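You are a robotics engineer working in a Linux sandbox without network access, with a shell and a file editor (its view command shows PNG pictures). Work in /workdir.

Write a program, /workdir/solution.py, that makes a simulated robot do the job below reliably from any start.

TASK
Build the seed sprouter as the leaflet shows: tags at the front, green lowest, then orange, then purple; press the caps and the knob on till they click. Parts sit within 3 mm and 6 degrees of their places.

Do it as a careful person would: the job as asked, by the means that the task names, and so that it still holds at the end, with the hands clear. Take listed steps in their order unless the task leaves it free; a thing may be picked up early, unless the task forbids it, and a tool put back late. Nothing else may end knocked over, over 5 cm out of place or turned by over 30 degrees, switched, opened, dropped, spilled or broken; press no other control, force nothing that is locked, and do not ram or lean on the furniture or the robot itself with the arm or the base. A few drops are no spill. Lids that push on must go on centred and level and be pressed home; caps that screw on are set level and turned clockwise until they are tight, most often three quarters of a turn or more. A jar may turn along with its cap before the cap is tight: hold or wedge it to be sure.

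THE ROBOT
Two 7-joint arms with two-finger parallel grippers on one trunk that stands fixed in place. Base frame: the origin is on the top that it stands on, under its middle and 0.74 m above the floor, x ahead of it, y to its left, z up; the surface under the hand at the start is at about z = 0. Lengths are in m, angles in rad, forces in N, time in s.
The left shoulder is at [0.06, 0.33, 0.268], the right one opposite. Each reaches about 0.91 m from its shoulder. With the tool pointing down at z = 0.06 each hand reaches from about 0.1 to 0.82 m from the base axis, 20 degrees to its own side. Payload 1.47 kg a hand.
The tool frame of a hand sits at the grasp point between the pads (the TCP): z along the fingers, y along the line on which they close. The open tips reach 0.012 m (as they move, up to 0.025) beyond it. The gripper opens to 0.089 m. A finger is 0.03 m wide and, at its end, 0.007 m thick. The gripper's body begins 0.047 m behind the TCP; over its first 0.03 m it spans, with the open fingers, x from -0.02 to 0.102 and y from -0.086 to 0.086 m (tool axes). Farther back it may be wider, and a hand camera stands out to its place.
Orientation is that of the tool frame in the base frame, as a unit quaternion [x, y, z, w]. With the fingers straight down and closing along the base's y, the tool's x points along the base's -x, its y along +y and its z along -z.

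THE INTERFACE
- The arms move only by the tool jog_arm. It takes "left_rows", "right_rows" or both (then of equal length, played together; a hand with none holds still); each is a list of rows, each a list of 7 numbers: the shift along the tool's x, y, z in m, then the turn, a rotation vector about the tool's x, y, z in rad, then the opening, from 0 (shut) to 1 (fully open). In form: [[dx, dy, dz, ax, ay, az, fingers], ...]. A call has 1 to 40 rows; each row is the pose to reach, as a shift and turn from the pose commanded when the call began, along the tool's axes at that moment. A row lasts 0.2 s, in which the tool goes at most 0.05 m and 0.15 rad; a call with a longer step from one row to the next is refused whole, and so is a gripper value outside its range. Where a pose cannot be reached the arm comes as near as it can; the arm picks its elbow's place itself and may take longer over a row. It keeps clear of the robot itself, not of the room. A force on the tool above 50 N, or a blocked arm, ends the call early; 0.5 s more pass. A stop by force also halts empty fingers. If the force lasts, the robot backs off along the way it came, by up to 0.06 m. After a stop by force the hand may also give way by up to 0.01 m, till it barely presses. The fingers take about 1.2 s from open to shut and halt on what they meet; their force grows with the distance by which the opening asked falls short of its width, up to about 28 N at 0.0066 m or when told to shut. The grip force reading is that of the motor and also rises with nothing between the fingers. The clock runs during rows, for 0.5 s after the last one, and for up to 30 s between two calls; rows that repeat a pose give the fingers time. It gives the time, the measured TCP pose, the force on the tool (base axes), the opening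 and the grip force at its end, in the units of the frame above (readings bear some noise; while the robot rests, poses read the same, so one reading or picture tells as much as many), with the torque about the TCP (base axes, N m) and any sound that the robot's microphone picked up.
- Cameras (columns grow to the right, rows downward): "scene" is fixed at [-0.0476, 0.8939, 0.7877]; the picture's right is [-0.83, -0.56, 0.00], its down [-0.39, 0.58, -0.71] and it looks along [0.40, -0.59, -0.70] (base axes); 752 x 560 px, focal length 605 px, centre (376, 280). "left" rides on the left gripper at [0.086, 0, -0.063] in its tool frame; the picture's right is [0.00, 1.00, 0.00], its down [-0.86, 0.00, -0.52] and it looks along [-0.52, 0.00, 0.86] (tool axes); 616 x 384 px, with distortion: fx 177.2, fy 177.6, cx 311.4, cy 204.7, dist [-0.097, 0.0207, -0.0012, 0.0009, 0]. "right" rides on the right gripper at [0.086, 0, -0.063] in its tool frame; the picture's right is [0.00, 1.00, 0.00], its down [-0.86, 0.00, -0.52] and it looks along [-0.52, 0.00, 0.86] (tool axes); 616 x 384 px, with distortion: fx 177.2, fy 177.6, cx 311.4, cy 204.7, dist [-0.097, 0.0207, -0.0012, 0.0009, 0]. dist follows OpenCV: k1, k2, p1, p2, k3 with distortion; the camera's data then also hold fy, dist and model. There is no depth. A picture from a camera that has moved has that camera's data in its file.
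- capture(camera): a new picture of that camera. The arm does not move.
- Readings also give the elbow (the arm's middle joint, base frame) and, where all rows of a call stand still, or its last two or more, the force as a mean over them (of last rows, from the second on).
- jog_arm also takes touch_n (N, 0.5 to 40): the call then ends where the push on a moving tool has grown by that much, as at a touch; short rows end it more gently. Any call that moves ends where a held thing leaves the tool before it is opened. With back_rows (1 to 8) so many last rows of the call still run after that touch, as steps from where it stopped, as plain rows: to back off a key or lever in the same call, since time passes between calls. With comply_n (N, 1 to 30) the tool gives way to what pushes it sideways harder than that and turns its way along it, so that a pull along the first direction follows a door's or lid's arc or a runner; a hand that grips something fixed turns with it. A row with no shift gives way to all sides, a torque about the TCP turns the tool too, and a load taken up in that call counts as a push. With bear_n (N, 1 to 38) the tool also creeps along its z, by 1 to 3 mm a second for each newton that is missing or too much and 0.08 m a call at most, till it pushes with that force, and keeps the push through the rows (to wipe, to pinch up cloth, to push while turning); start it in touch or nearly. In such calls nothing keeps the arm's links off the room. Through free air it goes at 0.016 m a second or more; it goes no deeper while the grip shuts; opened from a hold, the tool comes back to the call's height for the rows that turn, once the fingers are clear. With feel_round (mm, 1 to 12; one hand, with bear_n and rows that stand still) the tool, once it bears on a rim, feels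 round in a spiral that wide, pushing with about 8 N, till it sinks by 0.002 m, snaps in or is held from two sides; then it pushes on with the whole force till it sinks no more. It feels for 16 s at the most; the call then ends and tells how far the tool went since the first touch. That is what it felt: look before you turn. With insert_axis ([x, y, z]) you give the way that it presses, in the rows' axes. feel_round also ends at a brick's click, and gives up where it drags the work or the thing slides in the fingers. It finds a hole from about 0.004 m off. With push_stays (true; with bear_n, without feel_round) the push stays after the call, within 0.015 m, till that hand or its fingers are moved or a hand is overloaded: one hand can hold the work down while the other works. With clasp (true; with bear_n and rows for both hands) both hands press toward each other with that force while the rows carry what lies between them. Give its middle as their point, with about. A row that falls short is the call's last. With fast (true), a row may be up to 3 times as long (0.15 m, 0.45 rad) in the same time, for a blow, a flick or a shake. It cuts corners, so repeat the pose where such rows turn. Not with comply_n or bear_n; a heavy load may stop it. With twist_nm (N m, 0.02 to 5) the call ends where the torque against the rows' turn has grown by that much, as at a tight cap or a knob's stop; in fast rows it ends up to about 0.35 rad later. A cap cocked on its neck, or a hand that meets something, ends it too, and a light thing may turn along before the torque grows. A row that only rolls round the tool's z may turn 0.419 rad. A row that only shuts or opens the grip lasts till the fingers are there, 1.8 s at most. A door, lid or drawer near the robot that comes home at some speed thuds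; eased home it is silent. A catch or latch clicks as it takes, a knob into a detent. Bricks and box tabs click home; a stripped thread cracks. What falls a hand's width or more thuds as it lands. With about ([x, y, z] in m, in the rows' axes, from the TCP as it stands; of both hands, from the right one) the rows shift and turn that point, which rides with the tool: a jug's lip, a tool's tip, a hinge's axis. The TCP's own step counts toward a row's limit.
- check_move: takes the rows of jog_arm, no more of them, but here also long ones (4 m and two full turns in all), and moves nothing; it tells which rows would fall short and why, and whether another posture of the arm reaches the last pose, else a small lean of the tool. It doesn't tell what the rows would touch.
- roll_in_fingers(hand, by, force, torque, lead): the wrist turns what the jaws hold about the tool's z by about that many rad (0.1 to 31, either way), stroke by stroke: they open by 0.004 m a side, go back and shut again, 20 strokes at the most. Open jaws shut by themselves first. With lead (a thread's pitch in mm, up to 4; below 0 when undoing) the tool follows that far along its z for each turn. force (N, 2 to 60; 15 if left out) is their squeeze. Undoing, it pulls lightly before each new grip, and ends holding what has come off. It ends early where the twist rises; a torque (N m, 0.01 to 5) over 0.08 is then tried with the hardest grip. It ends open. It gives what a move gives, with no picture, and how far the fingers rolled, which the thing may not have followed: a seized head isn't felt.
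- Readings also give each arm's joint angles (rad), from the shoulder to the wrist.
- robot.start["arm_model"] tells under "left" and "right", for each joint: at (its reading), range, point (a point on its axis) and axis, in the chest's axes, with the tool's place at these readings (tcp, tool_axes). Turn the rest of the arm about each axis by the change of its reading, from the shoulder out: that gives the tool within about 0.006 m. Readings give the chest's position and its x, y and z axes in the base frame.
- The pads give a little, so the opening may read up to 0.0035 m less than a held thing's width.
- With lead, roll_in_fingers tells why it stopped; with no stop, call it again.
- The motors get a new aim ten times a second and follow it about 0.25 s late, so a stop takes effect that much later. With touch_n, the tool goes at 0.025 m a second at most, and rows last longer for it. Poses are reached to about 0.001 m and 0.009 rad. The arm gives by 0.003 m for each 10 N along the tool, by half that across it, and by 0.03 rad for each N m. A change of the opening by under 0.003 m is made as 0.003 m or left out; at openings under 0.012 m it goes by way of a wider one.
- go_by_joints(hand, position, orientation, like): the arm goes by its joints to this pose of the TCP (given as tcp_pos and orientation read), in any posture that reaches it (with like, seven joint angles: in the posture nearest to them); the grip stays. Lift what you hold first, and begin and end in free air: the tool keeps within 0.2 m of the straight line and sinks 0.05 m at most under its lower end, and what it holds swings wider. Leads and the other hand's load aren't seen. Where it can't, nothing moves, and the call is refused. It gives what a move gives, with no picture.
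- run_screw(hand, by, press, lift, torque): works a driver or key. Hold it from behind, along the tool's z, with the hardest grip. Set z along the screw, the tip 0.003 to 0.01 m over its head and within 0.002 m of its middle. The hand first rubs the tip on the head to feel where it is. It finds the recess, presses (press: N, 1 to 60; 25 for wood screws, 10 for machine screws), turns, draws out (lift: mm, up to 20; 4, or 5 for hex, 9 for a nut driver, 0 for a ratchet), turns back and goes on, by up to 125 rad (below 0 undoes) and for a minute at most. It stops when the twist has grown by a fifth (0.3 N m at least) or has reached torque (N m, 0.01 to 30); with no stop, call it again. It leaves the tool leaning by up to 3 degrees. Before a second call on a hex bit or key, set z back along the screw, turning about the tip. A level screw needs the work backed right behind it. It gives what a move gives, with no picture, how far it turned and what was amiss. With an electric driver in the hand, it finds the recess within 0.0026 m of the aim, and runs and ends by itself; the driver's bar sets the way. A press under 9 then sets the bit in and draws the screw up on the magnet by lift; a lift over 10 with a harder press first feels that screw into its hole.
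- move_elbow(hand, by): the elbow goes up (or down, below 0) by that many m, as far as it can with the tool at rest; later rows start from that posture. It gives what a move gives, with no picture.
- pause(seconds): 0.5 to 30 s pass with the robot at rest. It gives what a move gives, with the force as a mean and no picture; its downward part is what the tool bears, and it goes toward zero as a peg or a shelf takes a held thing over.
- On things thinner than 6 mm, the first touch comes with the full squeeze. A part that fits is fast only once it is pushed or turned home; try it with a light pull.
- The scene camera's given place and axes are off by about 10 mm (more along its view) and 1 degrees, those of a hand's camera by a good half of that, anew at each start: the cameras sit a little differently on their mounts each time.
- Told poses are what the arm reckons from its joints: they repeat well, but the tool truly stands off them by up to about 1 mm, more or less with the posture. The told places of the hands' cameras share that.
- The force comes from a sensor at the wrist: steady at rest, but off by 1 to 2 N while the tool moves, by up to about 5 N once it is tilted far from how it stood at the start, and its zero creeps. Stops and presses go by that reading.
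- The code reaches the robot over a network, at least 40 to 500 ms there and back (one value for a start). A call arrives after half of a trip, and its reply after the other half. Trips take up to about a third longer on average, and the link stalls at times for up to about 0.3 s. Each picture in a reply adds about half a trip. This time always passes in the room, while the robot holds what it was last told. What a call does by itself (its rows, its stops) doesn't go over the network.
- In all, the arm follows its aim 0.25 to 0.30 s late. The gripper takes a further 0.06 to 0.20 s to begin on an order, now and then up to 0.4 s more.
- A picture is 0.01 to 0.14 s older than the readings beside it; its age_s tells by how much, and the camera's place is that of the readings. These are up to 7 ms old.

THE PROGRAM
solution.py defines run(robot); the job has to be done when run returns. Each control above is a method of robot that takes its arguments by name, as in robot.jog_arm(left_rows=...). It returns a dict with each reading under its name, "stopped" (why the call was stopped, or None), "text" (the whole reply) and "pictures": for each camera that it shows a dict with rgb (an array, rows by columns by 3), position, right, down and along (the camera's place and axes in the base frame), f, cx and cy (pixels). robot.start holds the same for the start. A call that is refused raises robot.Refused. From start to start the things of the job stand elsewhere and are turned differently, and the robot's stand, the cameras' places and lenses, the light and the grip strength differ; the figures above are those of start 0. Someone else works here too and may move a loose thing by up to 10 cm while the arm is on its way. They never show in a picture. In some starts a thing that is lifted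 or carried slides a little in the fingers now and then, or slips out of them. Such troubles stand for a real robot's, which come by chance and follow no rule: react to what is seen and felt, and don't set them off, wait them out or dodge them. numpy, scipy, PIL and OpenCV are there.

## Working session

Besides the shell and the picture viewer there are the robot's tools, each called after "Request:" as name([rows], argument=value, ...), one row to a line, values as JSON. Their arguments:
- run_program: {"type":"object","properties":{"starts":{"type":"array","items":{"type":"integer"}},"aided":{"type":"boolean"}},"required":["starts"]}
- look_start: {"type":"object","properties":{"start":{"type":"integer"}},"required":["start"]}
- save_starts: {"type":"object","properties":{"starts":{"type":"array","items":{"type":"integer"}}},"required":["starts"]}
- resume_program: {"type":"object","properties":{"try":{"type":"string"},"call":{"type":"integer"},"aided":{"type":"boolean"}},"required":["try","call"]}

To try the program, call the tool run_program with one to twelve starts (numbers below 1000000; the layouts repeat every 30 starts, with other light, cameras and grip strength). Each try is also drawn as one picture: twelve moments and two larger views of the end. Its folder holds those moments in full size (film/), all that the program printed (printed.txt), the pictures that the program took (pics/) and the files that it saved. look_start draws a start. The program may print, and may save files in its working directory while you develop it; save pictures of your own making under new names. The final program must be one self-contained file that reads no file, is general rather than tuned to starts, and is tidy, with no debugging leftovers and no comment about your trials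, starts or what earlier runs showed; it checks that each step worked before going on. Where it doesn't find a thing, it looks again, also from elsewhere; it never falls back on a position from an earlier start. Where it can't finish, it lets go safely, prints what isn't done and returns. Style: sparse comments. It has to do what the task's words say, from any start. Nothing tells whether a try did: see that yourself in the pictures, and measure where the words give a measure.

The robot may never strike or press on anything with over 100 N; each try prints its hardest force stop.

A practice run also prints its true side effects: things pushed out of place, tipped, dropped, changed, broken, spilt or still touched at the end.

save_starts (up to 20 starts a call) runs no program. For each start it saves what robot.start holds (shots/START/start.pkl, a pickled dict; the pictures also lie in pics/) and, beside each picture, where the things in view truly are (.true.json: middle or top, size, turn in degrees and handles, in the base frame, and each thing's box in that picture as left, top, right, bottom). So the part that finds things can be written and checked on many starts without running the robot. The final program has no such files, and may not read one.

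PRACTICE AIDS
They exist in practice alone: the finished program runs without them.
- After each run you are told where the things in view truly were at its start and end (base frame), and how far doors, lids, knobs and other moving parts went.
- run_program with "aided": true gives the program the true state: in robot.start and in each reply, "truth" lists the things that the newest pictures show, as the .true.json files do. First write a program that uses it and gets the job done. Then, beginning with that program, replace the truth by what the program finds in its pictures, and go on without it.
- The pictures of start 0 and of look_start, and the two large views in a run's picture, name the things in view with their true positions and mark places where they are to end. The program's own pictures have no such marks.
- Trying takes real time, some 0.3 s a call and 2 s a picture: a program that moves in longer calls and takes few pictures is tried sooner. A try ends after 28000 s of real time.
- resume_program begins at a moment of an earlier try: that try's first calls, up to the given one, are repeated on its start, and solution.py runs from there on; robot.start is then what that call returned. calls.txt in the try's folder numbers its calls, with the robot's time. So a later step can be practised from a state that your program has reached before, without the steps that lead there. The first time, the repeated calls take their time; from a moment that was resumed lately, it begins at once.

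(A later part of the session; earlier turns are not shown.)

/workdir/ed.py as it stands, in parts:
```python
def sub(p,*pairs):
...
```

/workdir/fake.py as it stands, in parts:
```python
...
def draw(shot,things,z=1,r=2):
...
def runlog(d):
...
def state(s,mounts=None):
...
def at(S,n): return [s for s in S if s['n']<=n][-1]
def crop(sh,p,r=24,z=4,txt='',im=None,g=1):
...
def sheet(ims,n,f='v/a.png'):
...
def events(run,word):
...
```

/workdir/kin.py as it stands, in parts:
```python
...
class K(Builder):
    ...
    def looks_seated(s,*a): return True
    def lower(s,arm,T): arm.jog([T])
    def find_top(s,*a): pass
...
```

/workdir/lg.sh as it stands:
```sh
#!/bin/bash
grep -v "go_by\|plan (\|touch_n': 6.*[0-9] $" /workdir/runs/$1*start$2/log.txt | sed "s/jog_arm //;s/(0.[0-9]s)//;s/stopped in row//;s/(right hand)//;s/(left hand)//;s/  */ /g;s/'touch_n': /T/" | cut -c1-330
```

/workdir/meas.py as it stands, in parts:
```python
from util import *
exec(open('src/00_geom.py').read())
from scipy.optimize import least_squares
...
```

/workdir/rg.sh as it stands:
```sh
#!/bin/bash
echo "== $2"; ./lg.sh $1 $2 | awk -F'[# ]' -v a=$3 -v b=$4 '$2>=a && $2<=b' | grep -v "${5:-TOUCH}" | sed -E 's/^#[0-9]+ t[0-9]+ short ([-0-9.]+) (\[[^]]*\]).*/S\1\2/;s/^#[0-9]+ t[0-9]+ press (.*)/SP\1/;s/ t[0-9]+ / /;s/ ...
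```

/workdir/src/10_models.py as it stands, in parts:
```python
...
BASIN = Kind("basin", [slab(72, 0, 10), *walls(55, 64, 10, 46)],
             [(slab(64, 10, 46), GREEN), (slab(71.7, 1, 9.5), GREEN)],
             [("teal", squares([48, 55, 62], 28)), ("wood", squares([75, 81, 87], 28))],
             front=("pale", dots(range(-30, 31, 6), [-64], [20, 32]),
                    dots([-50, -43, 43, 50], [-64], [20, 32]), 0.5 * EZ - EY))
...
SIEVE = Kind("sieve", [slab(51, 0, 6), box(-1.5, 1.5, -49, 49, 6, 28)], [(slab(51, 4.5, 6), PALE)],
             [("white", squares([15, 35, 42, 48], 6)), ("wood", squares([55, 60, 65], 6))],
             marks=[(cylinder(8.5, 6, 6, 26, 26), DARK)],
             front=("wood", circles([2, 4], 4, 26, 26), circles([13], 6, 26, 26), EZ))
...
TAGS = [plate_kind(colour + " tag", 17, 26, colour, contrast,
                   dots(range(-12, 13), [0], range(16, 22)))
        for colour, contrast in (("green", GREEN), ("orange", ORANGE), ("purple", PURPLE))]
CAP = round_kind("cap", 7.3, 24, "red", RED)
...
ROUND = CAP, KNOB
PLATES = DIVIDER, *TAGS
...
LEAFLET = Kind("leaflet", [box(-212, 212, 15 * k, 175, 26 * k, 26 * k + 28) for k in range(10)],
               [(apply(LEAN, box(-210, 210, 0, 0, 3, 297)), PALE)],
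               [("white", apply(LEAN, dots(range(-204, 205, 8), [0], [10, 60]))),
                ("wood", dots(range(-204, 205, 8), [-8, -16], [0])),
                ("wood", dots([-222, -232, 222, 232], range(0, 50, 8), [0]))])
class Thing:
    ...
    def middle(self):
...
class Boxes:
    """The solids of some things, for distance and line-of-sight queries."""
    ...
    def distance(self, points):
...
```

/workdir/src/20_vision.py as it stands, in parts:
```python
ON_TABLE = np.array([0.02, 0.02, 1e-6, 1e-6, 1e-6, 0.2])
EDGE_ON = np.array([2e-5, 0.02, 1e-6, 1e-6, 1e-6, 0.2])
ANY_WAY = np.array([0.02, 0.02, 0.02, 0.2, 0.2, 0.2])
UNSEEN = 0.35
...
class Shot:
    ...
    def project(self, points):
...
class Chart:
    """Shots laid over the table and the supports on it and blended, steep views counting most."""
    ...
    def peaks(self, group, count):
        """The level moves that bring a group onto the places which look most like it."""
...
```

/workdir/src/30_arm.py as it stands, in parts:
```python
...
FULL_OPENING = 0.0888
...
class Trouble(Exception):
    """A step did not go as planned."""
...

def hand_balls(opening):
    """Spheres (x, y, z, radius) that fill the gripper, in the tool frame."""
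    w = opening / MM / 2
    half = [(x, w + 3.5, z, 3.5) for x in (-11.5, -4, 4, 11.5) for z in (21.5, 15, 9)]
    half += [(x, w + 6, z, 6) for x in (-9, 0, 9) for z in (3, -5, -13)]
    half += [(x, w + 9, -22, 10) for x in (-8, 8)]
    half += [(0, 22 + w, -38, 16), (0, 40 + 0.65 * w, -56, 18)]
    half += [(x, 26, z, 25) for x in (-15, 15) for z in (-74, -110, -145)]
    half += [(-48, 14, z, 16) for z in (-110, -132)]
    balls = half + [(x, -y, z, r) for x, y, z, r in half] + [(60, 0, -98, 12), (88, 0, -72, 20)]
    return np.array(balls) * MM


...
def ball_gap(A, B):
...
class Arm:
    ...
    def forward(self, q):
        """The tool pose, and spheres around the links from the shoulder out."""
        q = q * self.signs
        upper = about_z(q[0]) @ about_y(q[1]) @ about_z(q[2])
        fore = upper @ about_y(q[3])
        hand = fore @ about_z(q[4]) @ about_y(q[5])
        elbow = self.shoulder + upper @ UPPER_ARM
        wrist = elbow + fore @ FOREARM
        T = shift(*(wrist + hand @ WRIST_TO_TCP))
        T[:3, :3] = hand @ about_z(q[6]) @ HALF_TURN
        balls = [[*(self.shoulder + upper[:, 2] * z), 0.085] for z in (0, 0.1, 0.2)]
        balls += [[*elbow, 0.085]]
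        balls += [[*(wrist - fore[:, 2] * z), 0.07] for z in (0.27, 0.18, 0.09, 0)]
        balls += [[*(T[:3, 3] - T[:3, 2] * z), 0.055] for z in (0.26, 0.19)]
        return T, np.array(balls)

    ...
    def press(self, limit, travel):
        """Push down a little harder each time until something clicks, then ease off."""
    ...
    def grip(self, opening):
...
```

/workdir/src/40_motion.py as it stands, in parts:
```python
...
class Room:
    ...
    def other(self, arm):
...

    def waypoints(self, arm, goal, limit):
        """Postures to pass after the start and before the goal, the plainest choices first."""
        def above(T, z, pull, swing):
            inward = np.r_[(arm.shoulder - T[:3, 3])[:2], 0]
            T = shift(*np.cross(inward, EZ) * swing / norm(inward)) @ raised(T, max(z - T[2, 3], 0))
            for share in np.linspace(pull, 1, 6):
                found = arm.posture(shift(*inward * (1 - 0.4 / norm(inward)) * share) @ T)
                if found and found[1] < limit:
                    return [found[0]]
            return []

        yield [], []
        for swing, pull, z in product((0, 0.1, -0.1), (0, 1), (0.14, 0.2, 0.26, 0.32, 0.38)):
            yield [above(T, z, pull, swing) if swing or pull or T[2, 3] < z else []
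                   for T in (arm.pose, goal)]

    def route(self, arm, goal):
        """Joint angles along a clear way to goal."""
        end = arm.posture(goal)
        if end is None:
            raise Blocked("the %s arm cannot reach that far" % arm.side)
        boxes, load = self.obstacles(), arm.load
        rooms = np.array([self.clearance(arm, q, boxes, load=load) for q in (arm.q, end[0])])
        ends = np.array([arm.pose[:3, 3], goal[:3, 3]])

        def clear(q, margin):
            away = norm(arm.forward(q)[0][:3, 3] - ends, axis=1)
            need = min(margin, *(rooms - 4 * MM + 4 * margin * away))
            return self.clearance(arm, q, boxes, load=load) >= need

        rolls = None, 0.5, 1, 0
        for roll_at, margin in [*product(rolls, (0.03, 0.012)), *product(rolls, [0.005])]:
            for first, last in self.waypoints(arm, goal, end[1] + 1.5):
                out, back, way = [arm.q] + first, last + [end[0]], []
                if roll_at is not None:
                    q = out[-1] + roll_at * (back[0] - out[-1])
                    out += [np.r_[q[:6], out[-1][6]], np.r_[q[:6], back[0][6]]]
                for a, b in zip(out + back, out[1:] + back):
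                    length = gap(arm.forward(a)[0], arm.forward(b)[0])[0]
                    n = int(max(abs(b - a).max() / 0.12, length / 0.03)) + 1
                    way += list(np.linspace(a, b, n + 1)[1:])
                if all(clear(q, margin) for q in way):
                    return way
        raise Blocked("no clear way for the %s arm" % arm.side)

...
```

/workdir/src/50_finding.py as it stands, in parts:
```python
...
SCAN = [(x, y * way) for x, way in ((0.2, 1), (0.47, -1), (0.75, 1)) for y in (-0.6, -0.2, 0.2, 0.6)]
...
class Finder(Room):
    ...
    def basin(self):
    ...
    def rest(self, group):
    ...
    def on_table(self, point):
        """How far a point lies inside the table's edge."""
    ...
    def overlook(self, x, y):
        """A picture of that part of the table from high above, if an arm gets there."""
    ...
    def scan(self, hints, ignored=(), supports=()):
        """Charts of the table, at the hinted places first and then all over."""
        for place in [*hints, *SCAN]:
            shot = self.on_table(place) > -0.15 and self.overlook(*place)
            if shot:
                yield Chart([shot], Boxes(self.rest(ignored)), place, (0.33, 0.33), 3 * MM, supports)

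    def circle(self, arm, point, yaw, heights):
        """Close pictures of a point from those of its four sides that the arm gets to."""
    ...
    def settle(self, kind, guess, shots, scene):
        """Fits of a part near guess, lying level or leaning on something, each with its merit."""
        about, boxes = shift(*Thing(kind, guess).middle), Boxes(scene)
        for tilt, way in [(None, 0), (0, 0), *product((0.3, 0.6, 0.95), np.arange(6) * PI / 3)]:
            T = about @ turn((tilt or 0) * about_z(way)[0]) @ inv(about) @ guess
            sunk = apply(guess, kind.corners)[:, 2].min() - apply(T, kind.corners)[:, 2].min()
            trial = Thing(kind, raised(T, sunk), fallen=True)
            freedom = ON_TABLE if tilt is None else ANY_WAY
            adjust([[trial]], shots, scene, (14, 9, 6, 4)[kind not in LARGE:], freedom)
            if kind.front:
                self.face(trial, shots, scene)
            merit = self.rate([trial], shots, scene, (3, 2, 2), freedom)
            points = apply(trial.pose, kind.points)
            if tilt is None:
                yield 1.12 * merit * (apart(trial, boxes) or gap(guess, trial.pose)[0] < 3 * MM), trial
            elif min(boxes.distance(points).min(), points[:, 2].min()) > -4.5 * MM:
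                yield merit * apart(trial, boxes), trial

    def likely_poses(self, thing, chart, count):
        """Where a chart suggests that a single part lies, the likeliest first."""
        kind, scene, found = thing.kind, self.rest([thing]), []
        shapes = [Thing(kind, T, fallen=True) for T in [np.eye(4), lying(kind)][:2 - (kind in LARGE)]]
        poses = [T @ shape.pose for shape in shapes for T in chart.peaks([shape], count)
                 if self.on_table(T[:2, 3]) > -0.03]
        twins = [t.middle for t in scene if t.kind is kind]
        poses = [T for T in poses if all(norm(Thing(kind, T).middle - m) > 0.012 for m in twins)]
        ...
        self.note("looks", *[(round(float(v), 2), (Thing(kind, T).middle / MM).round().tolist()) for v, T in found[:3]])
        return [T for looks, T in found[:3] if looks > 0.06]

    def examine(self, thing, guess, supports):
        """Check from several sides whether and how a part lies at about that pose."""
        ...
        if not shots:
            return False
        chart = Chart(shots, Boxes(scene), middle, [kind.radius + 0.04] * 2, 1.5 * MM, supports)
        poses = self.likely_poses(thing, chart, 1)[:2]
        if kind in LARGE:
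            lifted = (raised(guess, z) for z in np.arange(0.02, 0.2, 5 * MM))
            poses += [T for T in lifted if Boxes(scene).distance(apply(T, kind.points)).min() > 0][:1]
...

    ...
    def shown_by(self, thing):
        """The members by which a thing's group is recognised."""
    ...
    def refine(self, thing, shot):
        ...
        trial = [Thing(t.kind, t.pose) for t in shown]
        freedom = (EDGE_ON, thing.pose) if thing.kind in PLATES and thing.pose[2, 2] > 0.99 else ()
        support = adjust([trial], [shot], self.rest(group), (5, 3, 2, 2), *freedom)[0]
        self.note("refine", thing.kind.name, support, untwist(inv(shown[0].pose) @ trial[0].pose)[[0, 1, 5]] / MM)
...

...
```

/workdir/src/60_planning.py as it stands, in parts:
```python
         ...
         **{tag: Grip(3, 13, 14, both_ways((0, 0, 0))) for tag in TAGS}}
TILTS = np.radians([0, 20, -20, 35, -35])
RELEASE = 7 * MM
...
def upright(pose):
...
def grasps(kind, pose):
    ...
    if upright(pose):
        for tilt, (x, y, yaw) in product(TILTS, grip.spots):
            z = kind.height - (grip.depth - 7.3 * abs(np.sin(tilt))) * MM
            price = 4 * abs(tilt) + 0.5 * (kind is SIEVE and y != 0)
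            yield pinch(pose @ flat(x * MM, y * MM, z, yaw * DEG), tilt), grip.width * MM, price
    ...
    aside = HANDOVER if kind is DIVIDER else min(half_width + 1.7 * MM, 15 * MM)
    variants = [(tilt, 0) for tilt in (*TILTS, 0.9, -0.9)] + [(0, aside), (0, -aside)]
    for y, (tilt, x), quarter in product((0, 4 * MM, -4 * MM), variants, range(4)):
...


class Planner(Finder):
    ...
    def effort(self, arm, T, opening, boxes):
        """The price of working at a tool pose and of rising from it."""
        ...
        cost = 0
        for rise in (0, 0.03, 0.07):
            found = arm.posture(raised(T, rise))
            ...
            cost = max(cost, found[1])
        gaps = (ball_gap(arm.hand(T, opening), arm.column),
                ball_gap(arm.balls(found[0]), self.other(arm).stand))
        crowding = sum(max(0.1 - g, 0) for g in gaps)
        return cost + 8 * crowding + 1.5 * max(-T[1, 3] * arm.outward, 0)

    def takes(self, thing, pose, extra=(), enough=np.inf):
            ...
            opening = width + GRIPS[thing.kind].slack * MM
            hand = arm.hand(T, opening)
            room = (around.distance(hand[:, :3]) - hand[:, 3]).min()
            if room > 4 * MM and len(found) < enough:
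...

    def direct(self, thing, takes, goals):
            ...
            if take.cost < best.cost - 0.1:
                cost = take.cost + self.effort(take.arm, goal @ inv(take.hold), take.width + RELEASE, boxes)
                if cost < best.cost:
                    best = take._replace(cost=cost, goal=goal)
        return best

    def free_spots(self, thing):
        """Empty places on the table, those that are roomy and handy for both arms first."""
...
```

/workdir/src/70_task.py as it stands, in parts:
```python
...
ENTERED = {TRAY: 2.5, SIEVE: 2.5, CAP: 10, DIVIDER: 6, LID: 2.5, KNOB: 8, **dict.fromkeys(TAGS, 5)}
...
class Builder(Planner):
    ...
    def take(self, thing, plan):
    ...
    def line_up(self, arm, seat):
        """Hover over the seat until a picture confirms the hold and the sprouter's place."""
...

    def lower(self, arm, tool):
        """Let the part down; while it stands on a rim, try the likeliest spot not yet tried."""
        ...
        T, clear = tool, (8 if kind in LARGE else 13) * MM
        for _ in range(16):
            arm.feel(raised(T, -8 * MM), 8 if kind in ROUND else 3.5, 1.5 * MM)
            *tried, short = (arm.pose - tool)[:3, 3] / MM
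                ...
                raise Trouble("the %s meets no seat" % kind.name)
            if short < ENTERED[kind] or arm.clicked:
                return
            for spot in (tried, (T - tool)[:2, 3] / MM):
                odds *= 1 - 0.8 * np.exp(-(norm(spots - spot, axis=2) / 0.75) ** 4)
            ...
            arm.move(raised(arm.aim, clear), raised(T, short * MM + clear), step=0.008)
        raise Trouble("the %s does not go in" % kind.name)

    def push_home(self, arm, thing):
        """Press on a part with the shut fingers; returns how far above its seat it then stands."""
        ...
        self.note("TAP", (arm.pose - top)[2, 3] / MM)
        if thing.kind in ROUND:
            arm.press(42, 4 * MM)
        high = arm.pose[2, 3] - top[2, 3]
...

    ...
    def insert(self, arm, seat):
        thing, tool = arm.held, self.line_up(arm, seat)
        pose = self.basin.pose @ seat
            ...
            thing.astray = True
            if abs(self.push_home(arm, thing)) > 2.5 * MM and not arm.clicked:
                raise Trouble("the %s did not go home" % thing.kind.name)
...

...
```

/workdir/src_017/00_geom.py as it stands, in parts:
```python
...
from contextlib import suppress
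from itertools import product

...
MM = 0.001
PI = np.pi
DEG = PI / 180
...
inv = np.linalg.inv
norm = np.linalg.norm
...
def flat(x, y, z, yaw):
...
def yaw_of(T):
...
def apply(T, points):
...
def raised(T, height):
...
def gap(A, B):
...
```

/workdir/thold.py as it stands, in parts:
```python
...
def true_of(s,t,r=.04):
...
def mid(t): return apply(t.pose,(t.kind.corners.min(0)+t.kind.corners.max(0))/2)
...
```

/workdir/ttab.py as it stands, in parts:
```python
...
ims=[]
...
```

```bash
cd /workdir && cat > t19.py <<'E'
from thold import *
S=runlog('023_start19');ims=[]
for n in (75,90):
    s=at(S,n);W,sh=state(s)
    t=min([t for t in W.things if t.kind is CAP],key=lambda t:norm(t.middle[:2]-[.344,-.3]))
    sup=[x for x in W.things if x.kind is not LEAFLET]
    ch=Chart([sh],Boxes(W.rest([t])),t.middle[:2] if n==75 else (.2,-.6),(.33,.33),3*MM,sup);W.on_table=lambda p:1
    W.likely_poses(t,ch,8);im=draw(sh,[],1);cv2.circle(im,tuple(np.int32(sh.project(np.array([.402,-.579,.007])))),12,(0,0,255));ims.append(im)
S=runlog('023_start29')
for n in (347,414):
    W,sh=state(at(S,n));ims.append(draw(sh,W.shown_by(W.basin)+[sh.arm.held],1))
S=runlog('023_start25')
for n in (340,):
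    W,sh=state(at(S,n));ims.append(draw(sh,W.shown_by(W.basin)+[sh.arm.held],1))
S=runlog('023_start27')
for n in (576,):
    W,sh=state(at(S,n));ims.append(draw(sh,[t for t in W.things if t.kind is TAGS[1]],1))
sheet(ims,2)
E
python3 t19.py; ./rg.sh 023 27 528 830 "TOUCH\|overlook\|looks\|FELL"
```

```text
looks (0.55, [401.0, -579.0, 7.0]) (0.53, [401.0, -573.0, 12.0]) (0.22, [194.0, -144.0, 20.0])
looks (0.77, [401.0, -579.0, 7.0]) (0.38, [401.0, -579.0, 12.0]) (0.11, [404.0, -597.0, 7.0])
== 27
#528 rate orange tag 0.594 [ 417.07 -262.57 19. ] 
#528 seen 0.964 0.004
#530 refine orange tag 0.905 [ -0. -0.68 -17.04]
#535 right {} pos [ 416. -262.7 102.5] F [0.1, 0.6, 0.4] w 0.0 4 : the held thing left the tool
#535 TROUBLE the orange tag left the fingers
#547 EXAMINE 4 0.0
#573 EXAMINE 4 0.379
#573 find_part [ 417. -266. 19.] tilt 0 err [ 0. 0. -4.] true tilt 15 (11.8s)
#573 plan orange tag left 0.596 True [0.31 0.03 0.09]
#576 rate orange tag 0.396 [ 416.66 -263.08 19. ] 
#576 seen 2.812 0.187
#587 EXAMINE 4 0.0
#610 EXAMINE 4 0.0
#623 EXAMINE 4 0.396
#623 find_part [ 417. -267. 19.] tilt 0 err [ 0. -1. -4.] true tilt 15 (13.6s)
#623 plan orange tag left 0.618 True [0.31 0.03 0.09]
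#627 rate orange tag 0.468 [ 415.52 -263.85 19. ] 
#627 seen 3.36 0.225
#639 EXAMINE 4 0.0
#647 EXAMINE 4 0.519
#647 find_part [ 410. -261. 21.] tilt 47 err [-7. 5. -2.] true tilt 15 (7.5s)
#647 plan orange tag right 4.064 False [0.2 0.07 0. ]
#649 rate orange tag 0.0 [ 410.1 -263.83 21.39] 
#659 EXAMINE 4 0.0
#667 EXAMINE 4 0.688
#667 find_part [ 417. -267. 22.] tilt 19 err [-0. -1. -1.] true tilt 15 (5.9s)
#669 rate orange tag 0.0 [ 416.09 -266.03 22.06] 
#680 EXAMINE 4 0.0
#692 EXAMINE 4 0.0
#714 EXAMINE 4 0.0
#735 EXAMINE 4 0.583
#735 find_part [ 416. -266. 21.] tilt 18 err [-1. -0. -2.] true tilt 15 (17.1s)
#738 rate orange tag 0.699 [ 418.04 -265.85 21.28] 
#738 seen 28.203 3.112
#748 EXAMINE 4 0.0
#772 EXAMINE 4 0.551
#772 find_part [ 418. -264. 23.] tilt 3 err [ 1. 2. -0.] true tilt 15 (12.0s)
#772 plan orange tag left 0.633 False [0.2 0.07 0. ]
#776 rate orange tag 0.314 [ 418.09 -263.08 22.86] 
#776 seen 1.334 0.197
#787 EXAMINE 4 0.0
#810 EXAMINE 4 0.636
#810 find_part [ 416. -267. 21.] tilt 15 err [-1. -1. -2.] true tilt 15 (11.5s)
#810 plan orange tag left 0.61 False [0.2 0.07 0. ]
#814 rate orange tag 0.626 [ 417.89 -265.32 21.34] 
#814 seen 2.541 0.007
#816 refine orange tag 0.824 [ 1.4 -0.05 -3.49]
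#824 down -0.274
#826 plan orange tag left 0.079 True [0.31 0.03 0.09]
#829 rate orange tag 0.347 [199.28 76.61 13. ] 
#829 seen 1.766 0.009
```

View /workdir/v/a.png

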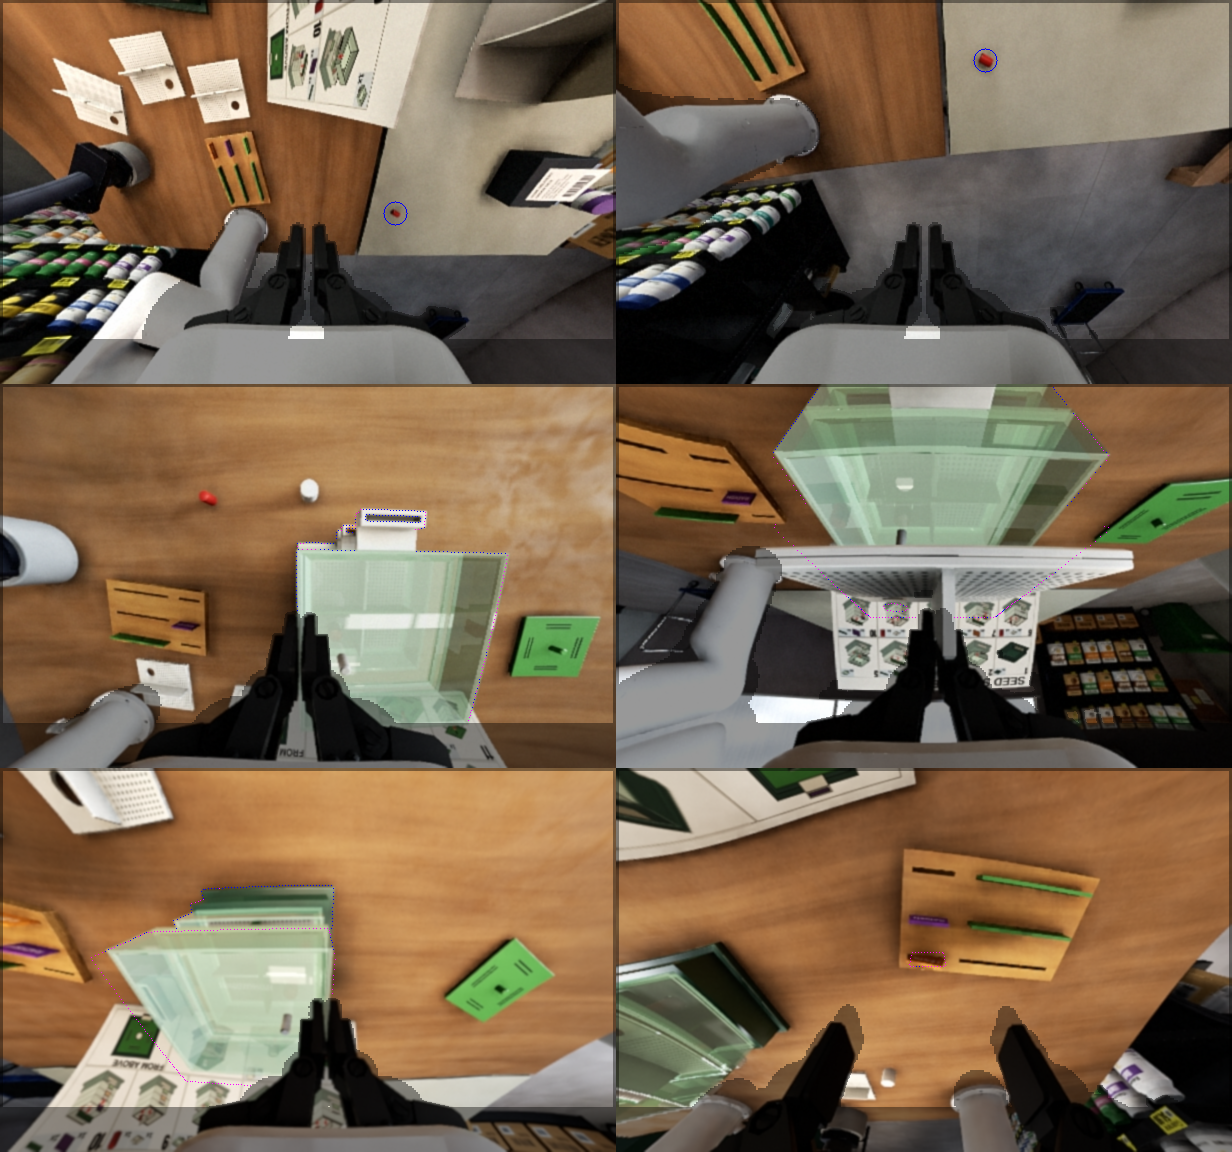

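```bash
cd /workdir && cp -r src src_023 && python3 - <<'E'
from ed import sub
sub('src/00_geom.py','from itertools import product','from functools import lru_cache\nfrom itertools import product')
sub('src/20_vision.py','ANY_WAY =','AT_REST = np.array([0.02, 0.02, 1e-6, 1e-6, 1e-6, 0.003])\nANY_WAY =')
sub('src/30_arm.py','def hand_balls','@lru_cache(64)\ndef hand_balls',
'''        balls += [[*elbow, 0.085]]
        balls += [[*(wrist - fore[:, 2] * z), 0.07] for z in (0.27, 0.18, 0.09, 0)]''','''        balls += [[*elbow, 0.115], [*(wrist - fore[:, 2] * 0.27), 0.09]]
        balls += [[*(wrist - fore[:, 2] * z), 0.075] for z in (0.18, 0.09, 0)]''')
sub('src/40_motion.py',('''        hand = arm.hand(T, opening)
        if load''','''    def waypoints'''),'''        load = np.zeros((0, 4)) if load is None else np.c_[apply(T, load), np.zeros(len(load))]
        balls = np.vstack([links[3:], arm.hand(T, opening), load])
        room = np.minimum(boxes.distance(balls[:, :3]), balls[:, 2]) - balls[:, 3]
        # The controller keeps the hand off the robot as if it were wide open.
        hand = np.vstack([arm.hand(T, FULL_OPENING), load])
        own = np.vstack([arm.column, links[:3] - [0, 0, 0, 0.02]])
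        return min(room.min(), ball_gap(hand, own) - 0.012,
                   ball_gap(links[6:], arm.stand) + 0.02,
                   ball_gap(np.vstack([links[3:], hand]), self.other(arm).stand) - 0.012)

''','''        rolls = None, 0.5, 1, 0
        for roll_at, margin in [*product(rolls, (0.03, 0.012)), *product(rolls, [0.005])]:''',
'''        rolls, margins = (None, 0.5, 1, 0), [0.015] if arm.held else [0.03, 0.012]
        for roll_at, margin in [*product(rolls, margins), *product(rolls, [0.005])]:''')
sub('src/50_finding.py','np.arange(6) * PI / 3)]:','yaw_of(guess) + np.arange(8) * PI / 4)]:',
('''        poses = [T @ shape.pose for shape in shapes''','''        twins ='''),'''        poses = [T @ shape.pose for shape in shapes for T in chart.peaks([shape], count)]
''','''        return [T for looks, T in found[:3] if looks > 0.06]''','''        return [T for looks, T in found
                if looks > (0.06 if self.on_table(T[:2, 3]) > -0.03 else 0.4)][:3]''',
'''        poses = self.likely_poses(thing, chart, 1)[:2]
''','''        poses = self.likely_poses(thing, chart, 1)[:2]
        poses += [T for T in thing.guesses if gap(T, guess)[0] < 0.04]
''',
('''        for place in [*hints, *SCAN]:''','''            if shot:'''),'''        places = sorted(SCAN, key=lambda place: norm(place - hints[0])) if hints else SCAN
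        for place in [*hints, *places]:
            shot = self.on_table(place) > -0.25 and self.overlook(*place)
''',
'''        freedom = (EDGE_ON, thing.pose) if thing.kind in PLATES and thing.pose[2, 2] > 0.99 else ()
''','''        freedom = [AT_REST if thing.kind is BASIN else ON_TABLE]
        if thing.kind in PLATES and upright(thing.pose):
            freedom = EDGE_ON, flat(*thing.middle, yaw_of(thing.pose))
''')
sub('src/60_planning.py','TILTS = np.radians([0, 20, -20, 35, -35])','TILTS = np.radians([0, 20, -20, 35, -35, 42, -42, 52, -52])',
'product(TILTS, grip.spots)','product(TILTS[:7 if kind in ROUND else 5], grip.spots)',
'for tilt in (*TILTS, 0.9, -0.9)]','for tilt in TILTS]',
'price = 4 * abs(tilt) + 0.5 * (kind is SIEVE and y != 0)','price = 4 * abs(tilt) + (0.5 + 2 * abs(tilt)) * (kind is SIEVE and y != 0)',
'for rise in (0, 0.03, 0.07):','for rise in (0, 0.03, 0.06):',
('''        gaps = (ball_gap(arm.hand(T, opening)''','''        return cost + 8'''),'''        hand, stand = arm.hand(T, FULL_OPENING), self.other(arm).stand
        gaps = ball_gap(hand, arm.column), ball_gap(np.vstack([hand, arm.balls(found[0])]), stand)
        crowding = sum(max(0.1 - g, 0) + 20 * max(0.025 - g, 0) for g in gaps)
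''',
('''                cost = take.cost + self.effort(take.arm''','''        return best

    def free_spots'''),'''                tools = [pose @ inv(take.hold) for pose in (thing.pose, goal)]
                cost = take.cost + self.effort(take.arm, tools[1], take.width + RELEASE, boxes)
                if cost < best.cost:
                    best = take._replace(cost=cost, goal=goal)
''')
sub('src/60_planning.py','''                tools = [pose @ inv(take.hold) for pose in (thing.pose, goal)]
                cost = take.cost + self.effort(take.arm, tools[1], take.width + RELEASE, boxes)''','''                tool = goal @ inv(take.hold)
                cost = take.cost + self.effort(take.arm, tool, take.width + RELEASE, boxes)''')
sub('src/70_task.py','def lower(self, arm, tool):','def lower(self, arm, tool, tries):','for _ in range(16):\n            arm.feel','for _ in range(tries):\n            arm.feel',
'''            if short < ENTERED[kind] or arm.clicked:
                return
''','''            if short < ENTERED[kind] or arm.clicked:
                return True
''','''        raise Trouble("the %s does not go in" % kind.name)
''','''        return False
''',
('''        thing, tool = arm.held, self.line_up(arm, seat)''','''        if thing.kind in ROUND:
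            arm.press(36'''),'''        thing, arm.clicked = arm.held, False
        for tries in (6, 14):
            tool, pose = self.line_up(arm, seat), self.basin.pose @ seat
            thing.guesses = [pose, raised(pose, 8 * MM)]
            if self.lower(arm, tool, tries):
                break
        else:
            raise Trouble("the %s does not go in" % thing.kind.name)
''','''            if abs(self.push_home(arm, thing)) > 2.5 * MM and not arm.clicked:''','''            if not (-5 * MM < self.push_home(arm, thing) < 2.5 * MM or arm.clicked):''')
E
sed -i 's/def lower(s,arm,T): arm.jog(\[T\])/def lower(s,arm,T,n): return arm.jog([T])/' kin.py
python3 mklay.py; cat > tex2.py <<'E'
from thold import *
r='023_start27';S=runlog(r);G=[p for n,p,b in at(S,530)['things'] if n=='orange tag']
for n,l in events(r,'EXAMINE'):
    if not 540<n<820: continue
    ss=[s for s in S if s['n']<=n][-4:];W,_=state(ss[0]);shots=[state(s)[1] for s in ss]
    if norm((np.mean([s.eye for s in shots],0)-G[0][:3,3])[:2])>.05: continue
    t=[t for t in W.things if t.kind is TAGS[1]][0];t.fallen=True;t.guesses=G;out=[]
    W.all_round=lambda *a:shots;W.note=lambda *a:out.append(a[-1]);t0=time.time()
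    ok=W.examine(t,G[0],[x for x in W.things if x.kind is not LEAFLET]);x=true_of(ss[-1],t,.06)
    print(n,l.split()[-1],ok,np.round(out[-1],2),'tilt %.0f'%(np.arccos(np.clip(t.pose[2,2],-1,1))/DEG),t.pose[2,1].round(2),x and ((mid(t)-x['centre'])*1e3,x['tilt']),'%.0fs'%(time.time()-t0))
sheet([crop(s,G[0][:3,3]+[0,0,.013],30,6) for s in shots],4)
E
python3 tex2.py
```

```text
[0, 1, 2, 3, 4, 5, 6, 7, 8, 9, 10, 11, 12, 13, 14, 15, 16, 17, 18, 19, 20, 21, 22, 23, 24, 25, 26, 27, 28, 29]
547 0.0 False 0.0 tilt 0 0.0 (array([ -1.1,   3.1, -10. ]), 15) 7s
587 0.0 False 0.0 tilt 0 0.0 (array([ -0.3,   2.9, -10. ]), 15) 7s
639 0.0 False 0.0 tilt 0 0.0 (array([ -1.5,   2.1, -10. ]), 15) 7s
659 0.0 False 0.0 tilt 0 0.0 (array([ -6.5,   4.7, -10. ]), 15) 8s
680 0.0 False 0.0 tilt 0 0.0 (array([ -0. ,  -1.2, -10. ]), 15) 8s
692 0.0 False 0.0 tilt 0 0.0 (array([ -0. ,  -1.2, -10. ]), 15) 8s
748 0.0 False 0.0 tilt 0 0.0 (array([  1. ,   0.1, -10. ]), 15) 6s
787 0.0 False 0.0 tilt 0 0.0 (array([  1.1,   2.9, -10. ]), 15) 7s
```

```bash
cd /workdir && ls && wc -l src/*.py && cat build.sh && cat src/00*.py src/10*.py
```

```text
__pycache__
build.sh
cal0.py
dev_chk.py
dev_log.py
dev_resume.py
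dev_survey.py
ed.py
ex_base.py
ex_drop.py
ex_go.py
fake.py
k1.txt
k2.txt
kin.py
kin2.py
lay.py
layouts.pkl
lg.sh
lg2.sh
meas.py
meas2.py
meas3.py
mklay.py
pics
resume.txt
rg.sh
runs
shots
sm.py
solution.py
src
src_017
src_023
start0
t.py
t19.py
t29.py
t9.py
tchk.py
tchk2.py
tex2.py
texam.py
tface.py
thand.py
thold.py
tmouth.py
tq.py
tstock.py
tstock2.py
ttab.py
util.py
v
   76 src/00_geom.py
  154 src/10_models.py
  259 src/20_vision.py
  214 src/30_arm.py
  115 src/40_motion.py
  350 src/50_finding.py
  170 src/60_planning.py
  322 src/70_task.py
 1660 total
#!/bin/bash
cd /workdir; cat src/*.py "$@" > solution.py; python3 -m py_compile solution.py
"""Builds the three-storey seed sprouter. Poses are 4 x 4 matrices in the base frame."""
from collections import namedtuple
from contextlib import suppress
from functools import lru_cache
from itertools import product

import cv2
import numpy as np
from scipy.spatial.transform import Rotation

MM = 0.001
PI = np.pi
DEG = PI / 180
EX, EY, EZ = np.eye(3)
inv = np.linalg.inv
norm = np.linalg.norm


def wrap(angle, period=2 * PI):
    return (angle + period / 2) % period - period / 2


def shift(x=0.0, y=0.0, z=0.0):
    T = np.eye(4)
    T[:3, 3] = x, y, z
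    return T


def turn(vector):
    T = np.eye(4)
    T[:3, :3] = cv2.Rodrigues(np.asarray(vector, float))[0]
    return T


def twist(v):
    return shift(*v[:3]) @ turn(v[3:6])


def untwist(T):
    return np.r_[T[:3, 3], Rotation.from_matrix(T[:3, :3]).as_rotvec()]


def flat(x, y, z, yaw):
    return shift(x, y, z) @ turn(EZ * yaw)


def yaw_of(T):
    return np.arctan2(T[1, 0], T[0, 0])


def apply(T, points):
    return np.asarray(points) @ T[:3, :3].T + T[:3, 3]


def raised(T, height):
    return shift(z=height) @ T


def gap(A, B):
    v = untwist(inv(A) @ B)
    return norm(v[:3]), norm(v[3:])


def box(x0, x1, y0, y1, z0, z1):
    """Corners of a box whose bounds are given in mm."""
    return np.array([[x, y, z] for x in (x0, x1) for y in (y0, y1) for z in (z0, z1)]) * MM


def slab(half, z0, z1):
    return box(-half, half, -half, half, z0, z1)


def cylinder(radius, z0, z1, x=0.0, y=0.0):
    a = np.arange(32) * PI / 16
    return np.vstack([np.c_[x + radius * np.cos(a), y + radius * np.sin(a), np.full(32, z)]
                      for z in (z0, z1)]) * MM


# Colour changes met when crossing an edge from outside to inside.
PALE = np.array([-0.3, 0.3, 1.0])
MINT = np.array([-1.0, 0.8, 0.4])
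GREEN = np.array([-1.0, 1.0, 0.0])
RED = np.array([0.5, -1.0, 0.0])
PURPLE = np.array([0.0, -1.0, 1.0])
ORANGE = np.array([0.8, 0.0, -1.2])
DARK = np.full(3, -1 / 3)


def dots(xs, ys, zs):
    return np.array([[x, y, z] for x in xs for y in ys for z in zs]) * MM


def quartered(points):
    return [apply(turn(EZ * k * PI / 2), points) for k in range(4)]


def squares(halves, z):
    return np.vstack([side for h in halves
                      for side in quartered(dots(np.linspace(-h, h, h // 3 + 2)[1:], [h], [z]))])


def circles(radii, z, x=0.0, y=0.0):
    return np.vstack([cylinder(r, z, z, x, y)[:32:2] for r in radii])


class Kind:
    """Shape of a part; the origin is under its middle and its front faces -y.

    solids are boxes that fill it. bodies are convex pieces seen by their silhouette and marks
    flat figures on upward faces. paint tells which colour is seen where. front is the feature
    that shows which way it faces: its colour, points on it, points beside it and its normal.
    blank is where a plate lacks its colour. folds is the symmetry about z.
    """

    def __init__(self, name, solids, bodies=(), paint=(), marks=(), front=None, blank=None,
                 folds=1):
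        self.name, self.bodies, self.marks = name, list(bodies), list(marks)
        self.paint, self.front, self.blank, self.folds = list(paint), front, blank, folds
        self.middles = np.array([s.mean(0) for s in solids])
        self.halves = np.array([np.ptp(s, axis=0) / 2 for s in solids])
        self.corners = np.vstack(solids)
        self.height = self.corners[:, 2].max()
        self.radius = norm(self.corners[:, :2], axis=1).max()
        self.points = np.vstack([
            dots(*[np.linspace(a, b, int((b - a) / 20) + 2) for a, b in zip(s[0] / MM, s[-1] / MM)])
            for s in solids])


def walls(inner, outer, z0, z1):
    return [wall for a, b in ((inner, outer), (-outer, -inner))
            for wall in (box(a, b, -outer, outer, z0, z1), box(-outer, outer, a, b, z0, z1))]


def plate_kind(name, half, height, colour, contrast, blank):
    plate = box(-half, half, -1.5, 1.5, 0, height)
    paint = [(colour, dots(range(2 - half, half - 1, 3), [0], [height - 3]))]
    return Kind(name, [plate], [(plate, contrast)], paint, blank=blank, folds=2)


def round_kind(name, radius, height, colour, contrast):
    body = np.vstack([cylinder(radius, 1, height - 1), cylinder(radius - 1, 0, height)])
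    paint = [(colour, cylinder(radius * 0.6, 3, height - 3)[::4])]
    return Kind(name, [slab(radius, 0, height)], [(body, contrast)], paint, folds=24)


BASIN = Kind("basin", [slab(72, 0, 10), *walls(55, 64, 10, 46)],
             [(slab(64, 10, 46), GREEN), (slab(71.7, 1, 9.5), GREEN)],
             [("teal", squares([48, 55, 62], 28)), ("wood", squares([75, 81, 87], 28))],
             front=("pale", dots(range(-30, 31, 6), [-64], [20, 32]),
                    dots([-50, -43, 43, 50], [-64], [20, 32]), 0.5 * EZ - EY))
HOLDER = box(-20.5, 20.5, -83, -73.2, 8, 21)
TRAY = Kind("tray",
            [slab(53, 0, 4), *walls(55, 58, 6, 42), HOLDER,
             box(-20.5, 20.5, -75, -56, 8, 11), box(22, 30, 22, 30, 6, 21)],
            [(np.vstack([slab(58, 6, 42), slab(53, 0, 0)]), MINT), (HOLDER, PALE)],
            [("pale", squares([30, 46, 51, 56], 8)), ("pale", squares([46, 51, 56], 40)),
             ("wood", squares([63, 68, 73], 24))],
            marks=[(box(-17.4, 17.4, -79.8, -76.2, 21, 21), DARK)],
            front=("pale", dots(range(-18, 19, 6), [-81.4, -74.7], [21]),
                   dots([-34, -28, 28, 34], [-81.4, -74.7], [21]), EZ))
SIEVE = Kind("sieve", [slab(51, 0, 6), box(-1.5, 1.5, -49, 49, 6, 28)], [(slab(51, 4.5, 6), PALE)],
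             [("white", squares([15, 35, 42, 48], 6)), ("wood", squares([55, 60, 65], 6))],
             marks=[(cylinder(8.5, 6, 6, 26, 26), DARK)],
             front=("wood", circles([2, 4], 4, 26, 26), circles([13], 6, 26, 26), EZ))
LID = Kind("lid", [slab(58, 0, 10), slab(5, 10, 25)], [(slab(58, 6, 10), GREEN)],
           [("green", squares([15, 30, 48, 54], 9)), ("wood", squares([62, 67, 72], 9))],
           marks=[(bar, DARK) for y in (37, 43)
                  for bar in quartered(box(-20, 20, y - 1, y + 1, 10.2, 10.2))], folds=4)
DIVIDER = plate_kind("divider", 49, 22, "green", GREEN, dots([-1, 0, 1], [0], range(2, 9)))
TAGS = [plate_kind(colour + " tag", 17, 26, colour, contrast,
                   dots(range(-12, 13), [0], range(16, 22)))
        for colour, contrast in (("green", GREEN), ("orange", ORANGE), ("purple", PURPLE))]
CAP = round_kind("cap", 7.3, 24, "red", RED)
KNOB = round_kind("knob", 12, 24, "white", PALE)
ROUND = CAP, KNOB
PLATES = DIVIDER, *TAGS
LARGE = TRAY, SIEVE, LID
SLOTS = (40, -40, 0)
RACK = Kind("rack", [box(-113, 63.5, -55, 55, 0, 13)],
            paint=[("wood", dots(range(-110, 61, 10), [-60, -20, 20, 60], [19]))])
SPROUTER = Kind("sprouter", [box(-60, 60, -83, 60, 0, 165)])
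LEAN = turn(-EX * 30 * DEG)
LEAFLET = Kind("leaflet", [box(-212, 212, 15 * k, 175, 26 * k, 26 * k + 28) for k in range(10)],
               [(apply(LEAN, box(-210, 210, 0, 0, 3, 297)), PALE)],
               [("white", apply(LEAN, dots(range(-204, 205, 8), [0], [10, 60]))),
                ("wood", dots(range(-204, 205, 8), [-8, -16], [0])),
                ("wood", dots([-222, -232, 222, 232], range(0, 50, 8), [0]))])


class Thing:
    """A part in the room; base is the thing that carries it, or itself."""

    def __init__(self, kind, pose, fallen=False):
        self.kind, self.pose, self.base = kind, pose, self
        self.fallen, self.astray, self.checked = fallen, False, False
        self.failed, self.guesses = [], []

    @property
    def middle(self):
        return apply(self.pose, EZ * self.kind.height / 2)


class Boxes:
    """The solids of some things, for distance and line-of-sight queries."""

    def __init__(self, things):
        frames = [inv(t.pose @ shift(*m)) for t in things for m in t.kind.middles]
        self.frames = np.array(frames).reshape(-1, 4, 4)
        self.halves = np.array([h for t in things for h in t.kind.halves]).reshape(-1, 1, 3)

    def local(self, points):
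        return points @ self.frames[:, :3, :3].transpose(0, 2, 1) + self.frames[:, None, :3, 3]

    def distance(self, points):
        d = abs(self.local(points)) - self.halves
        return (norm(np.maximum(d, 0), axis=2) + np.minimum(d.max(2), 0)).min(0, initial=1.0)

    def floor(self, points):
        """Height of the highest broad solid under or over each point."""
        over = (abs(self.local(points)) < self.halves + 2 * MM)[..., :2].all(2)
        tops = inv(self.frames)[:, 2, 3:] + self.halves[..., 2]
        return (tops * over * (self.halves[..., :2].min(2) > 0.03)).max(0, initial=0.0)

    def hide(self, eye, points, grow):
        start = self.local(eye[None])
        way = self.local(points) - start + 1e-12
        halves = np.maximum(self.halves + grow, 1e-5)
        a, b = (-halves - start) / way, (halves - start) / way
        enter, leave = np.minimum(a, b).max(2), np.maximum(a, b).min(2)
        return ((enter < leave) & (leave > 0) & (enter < 1)).any(0)
```

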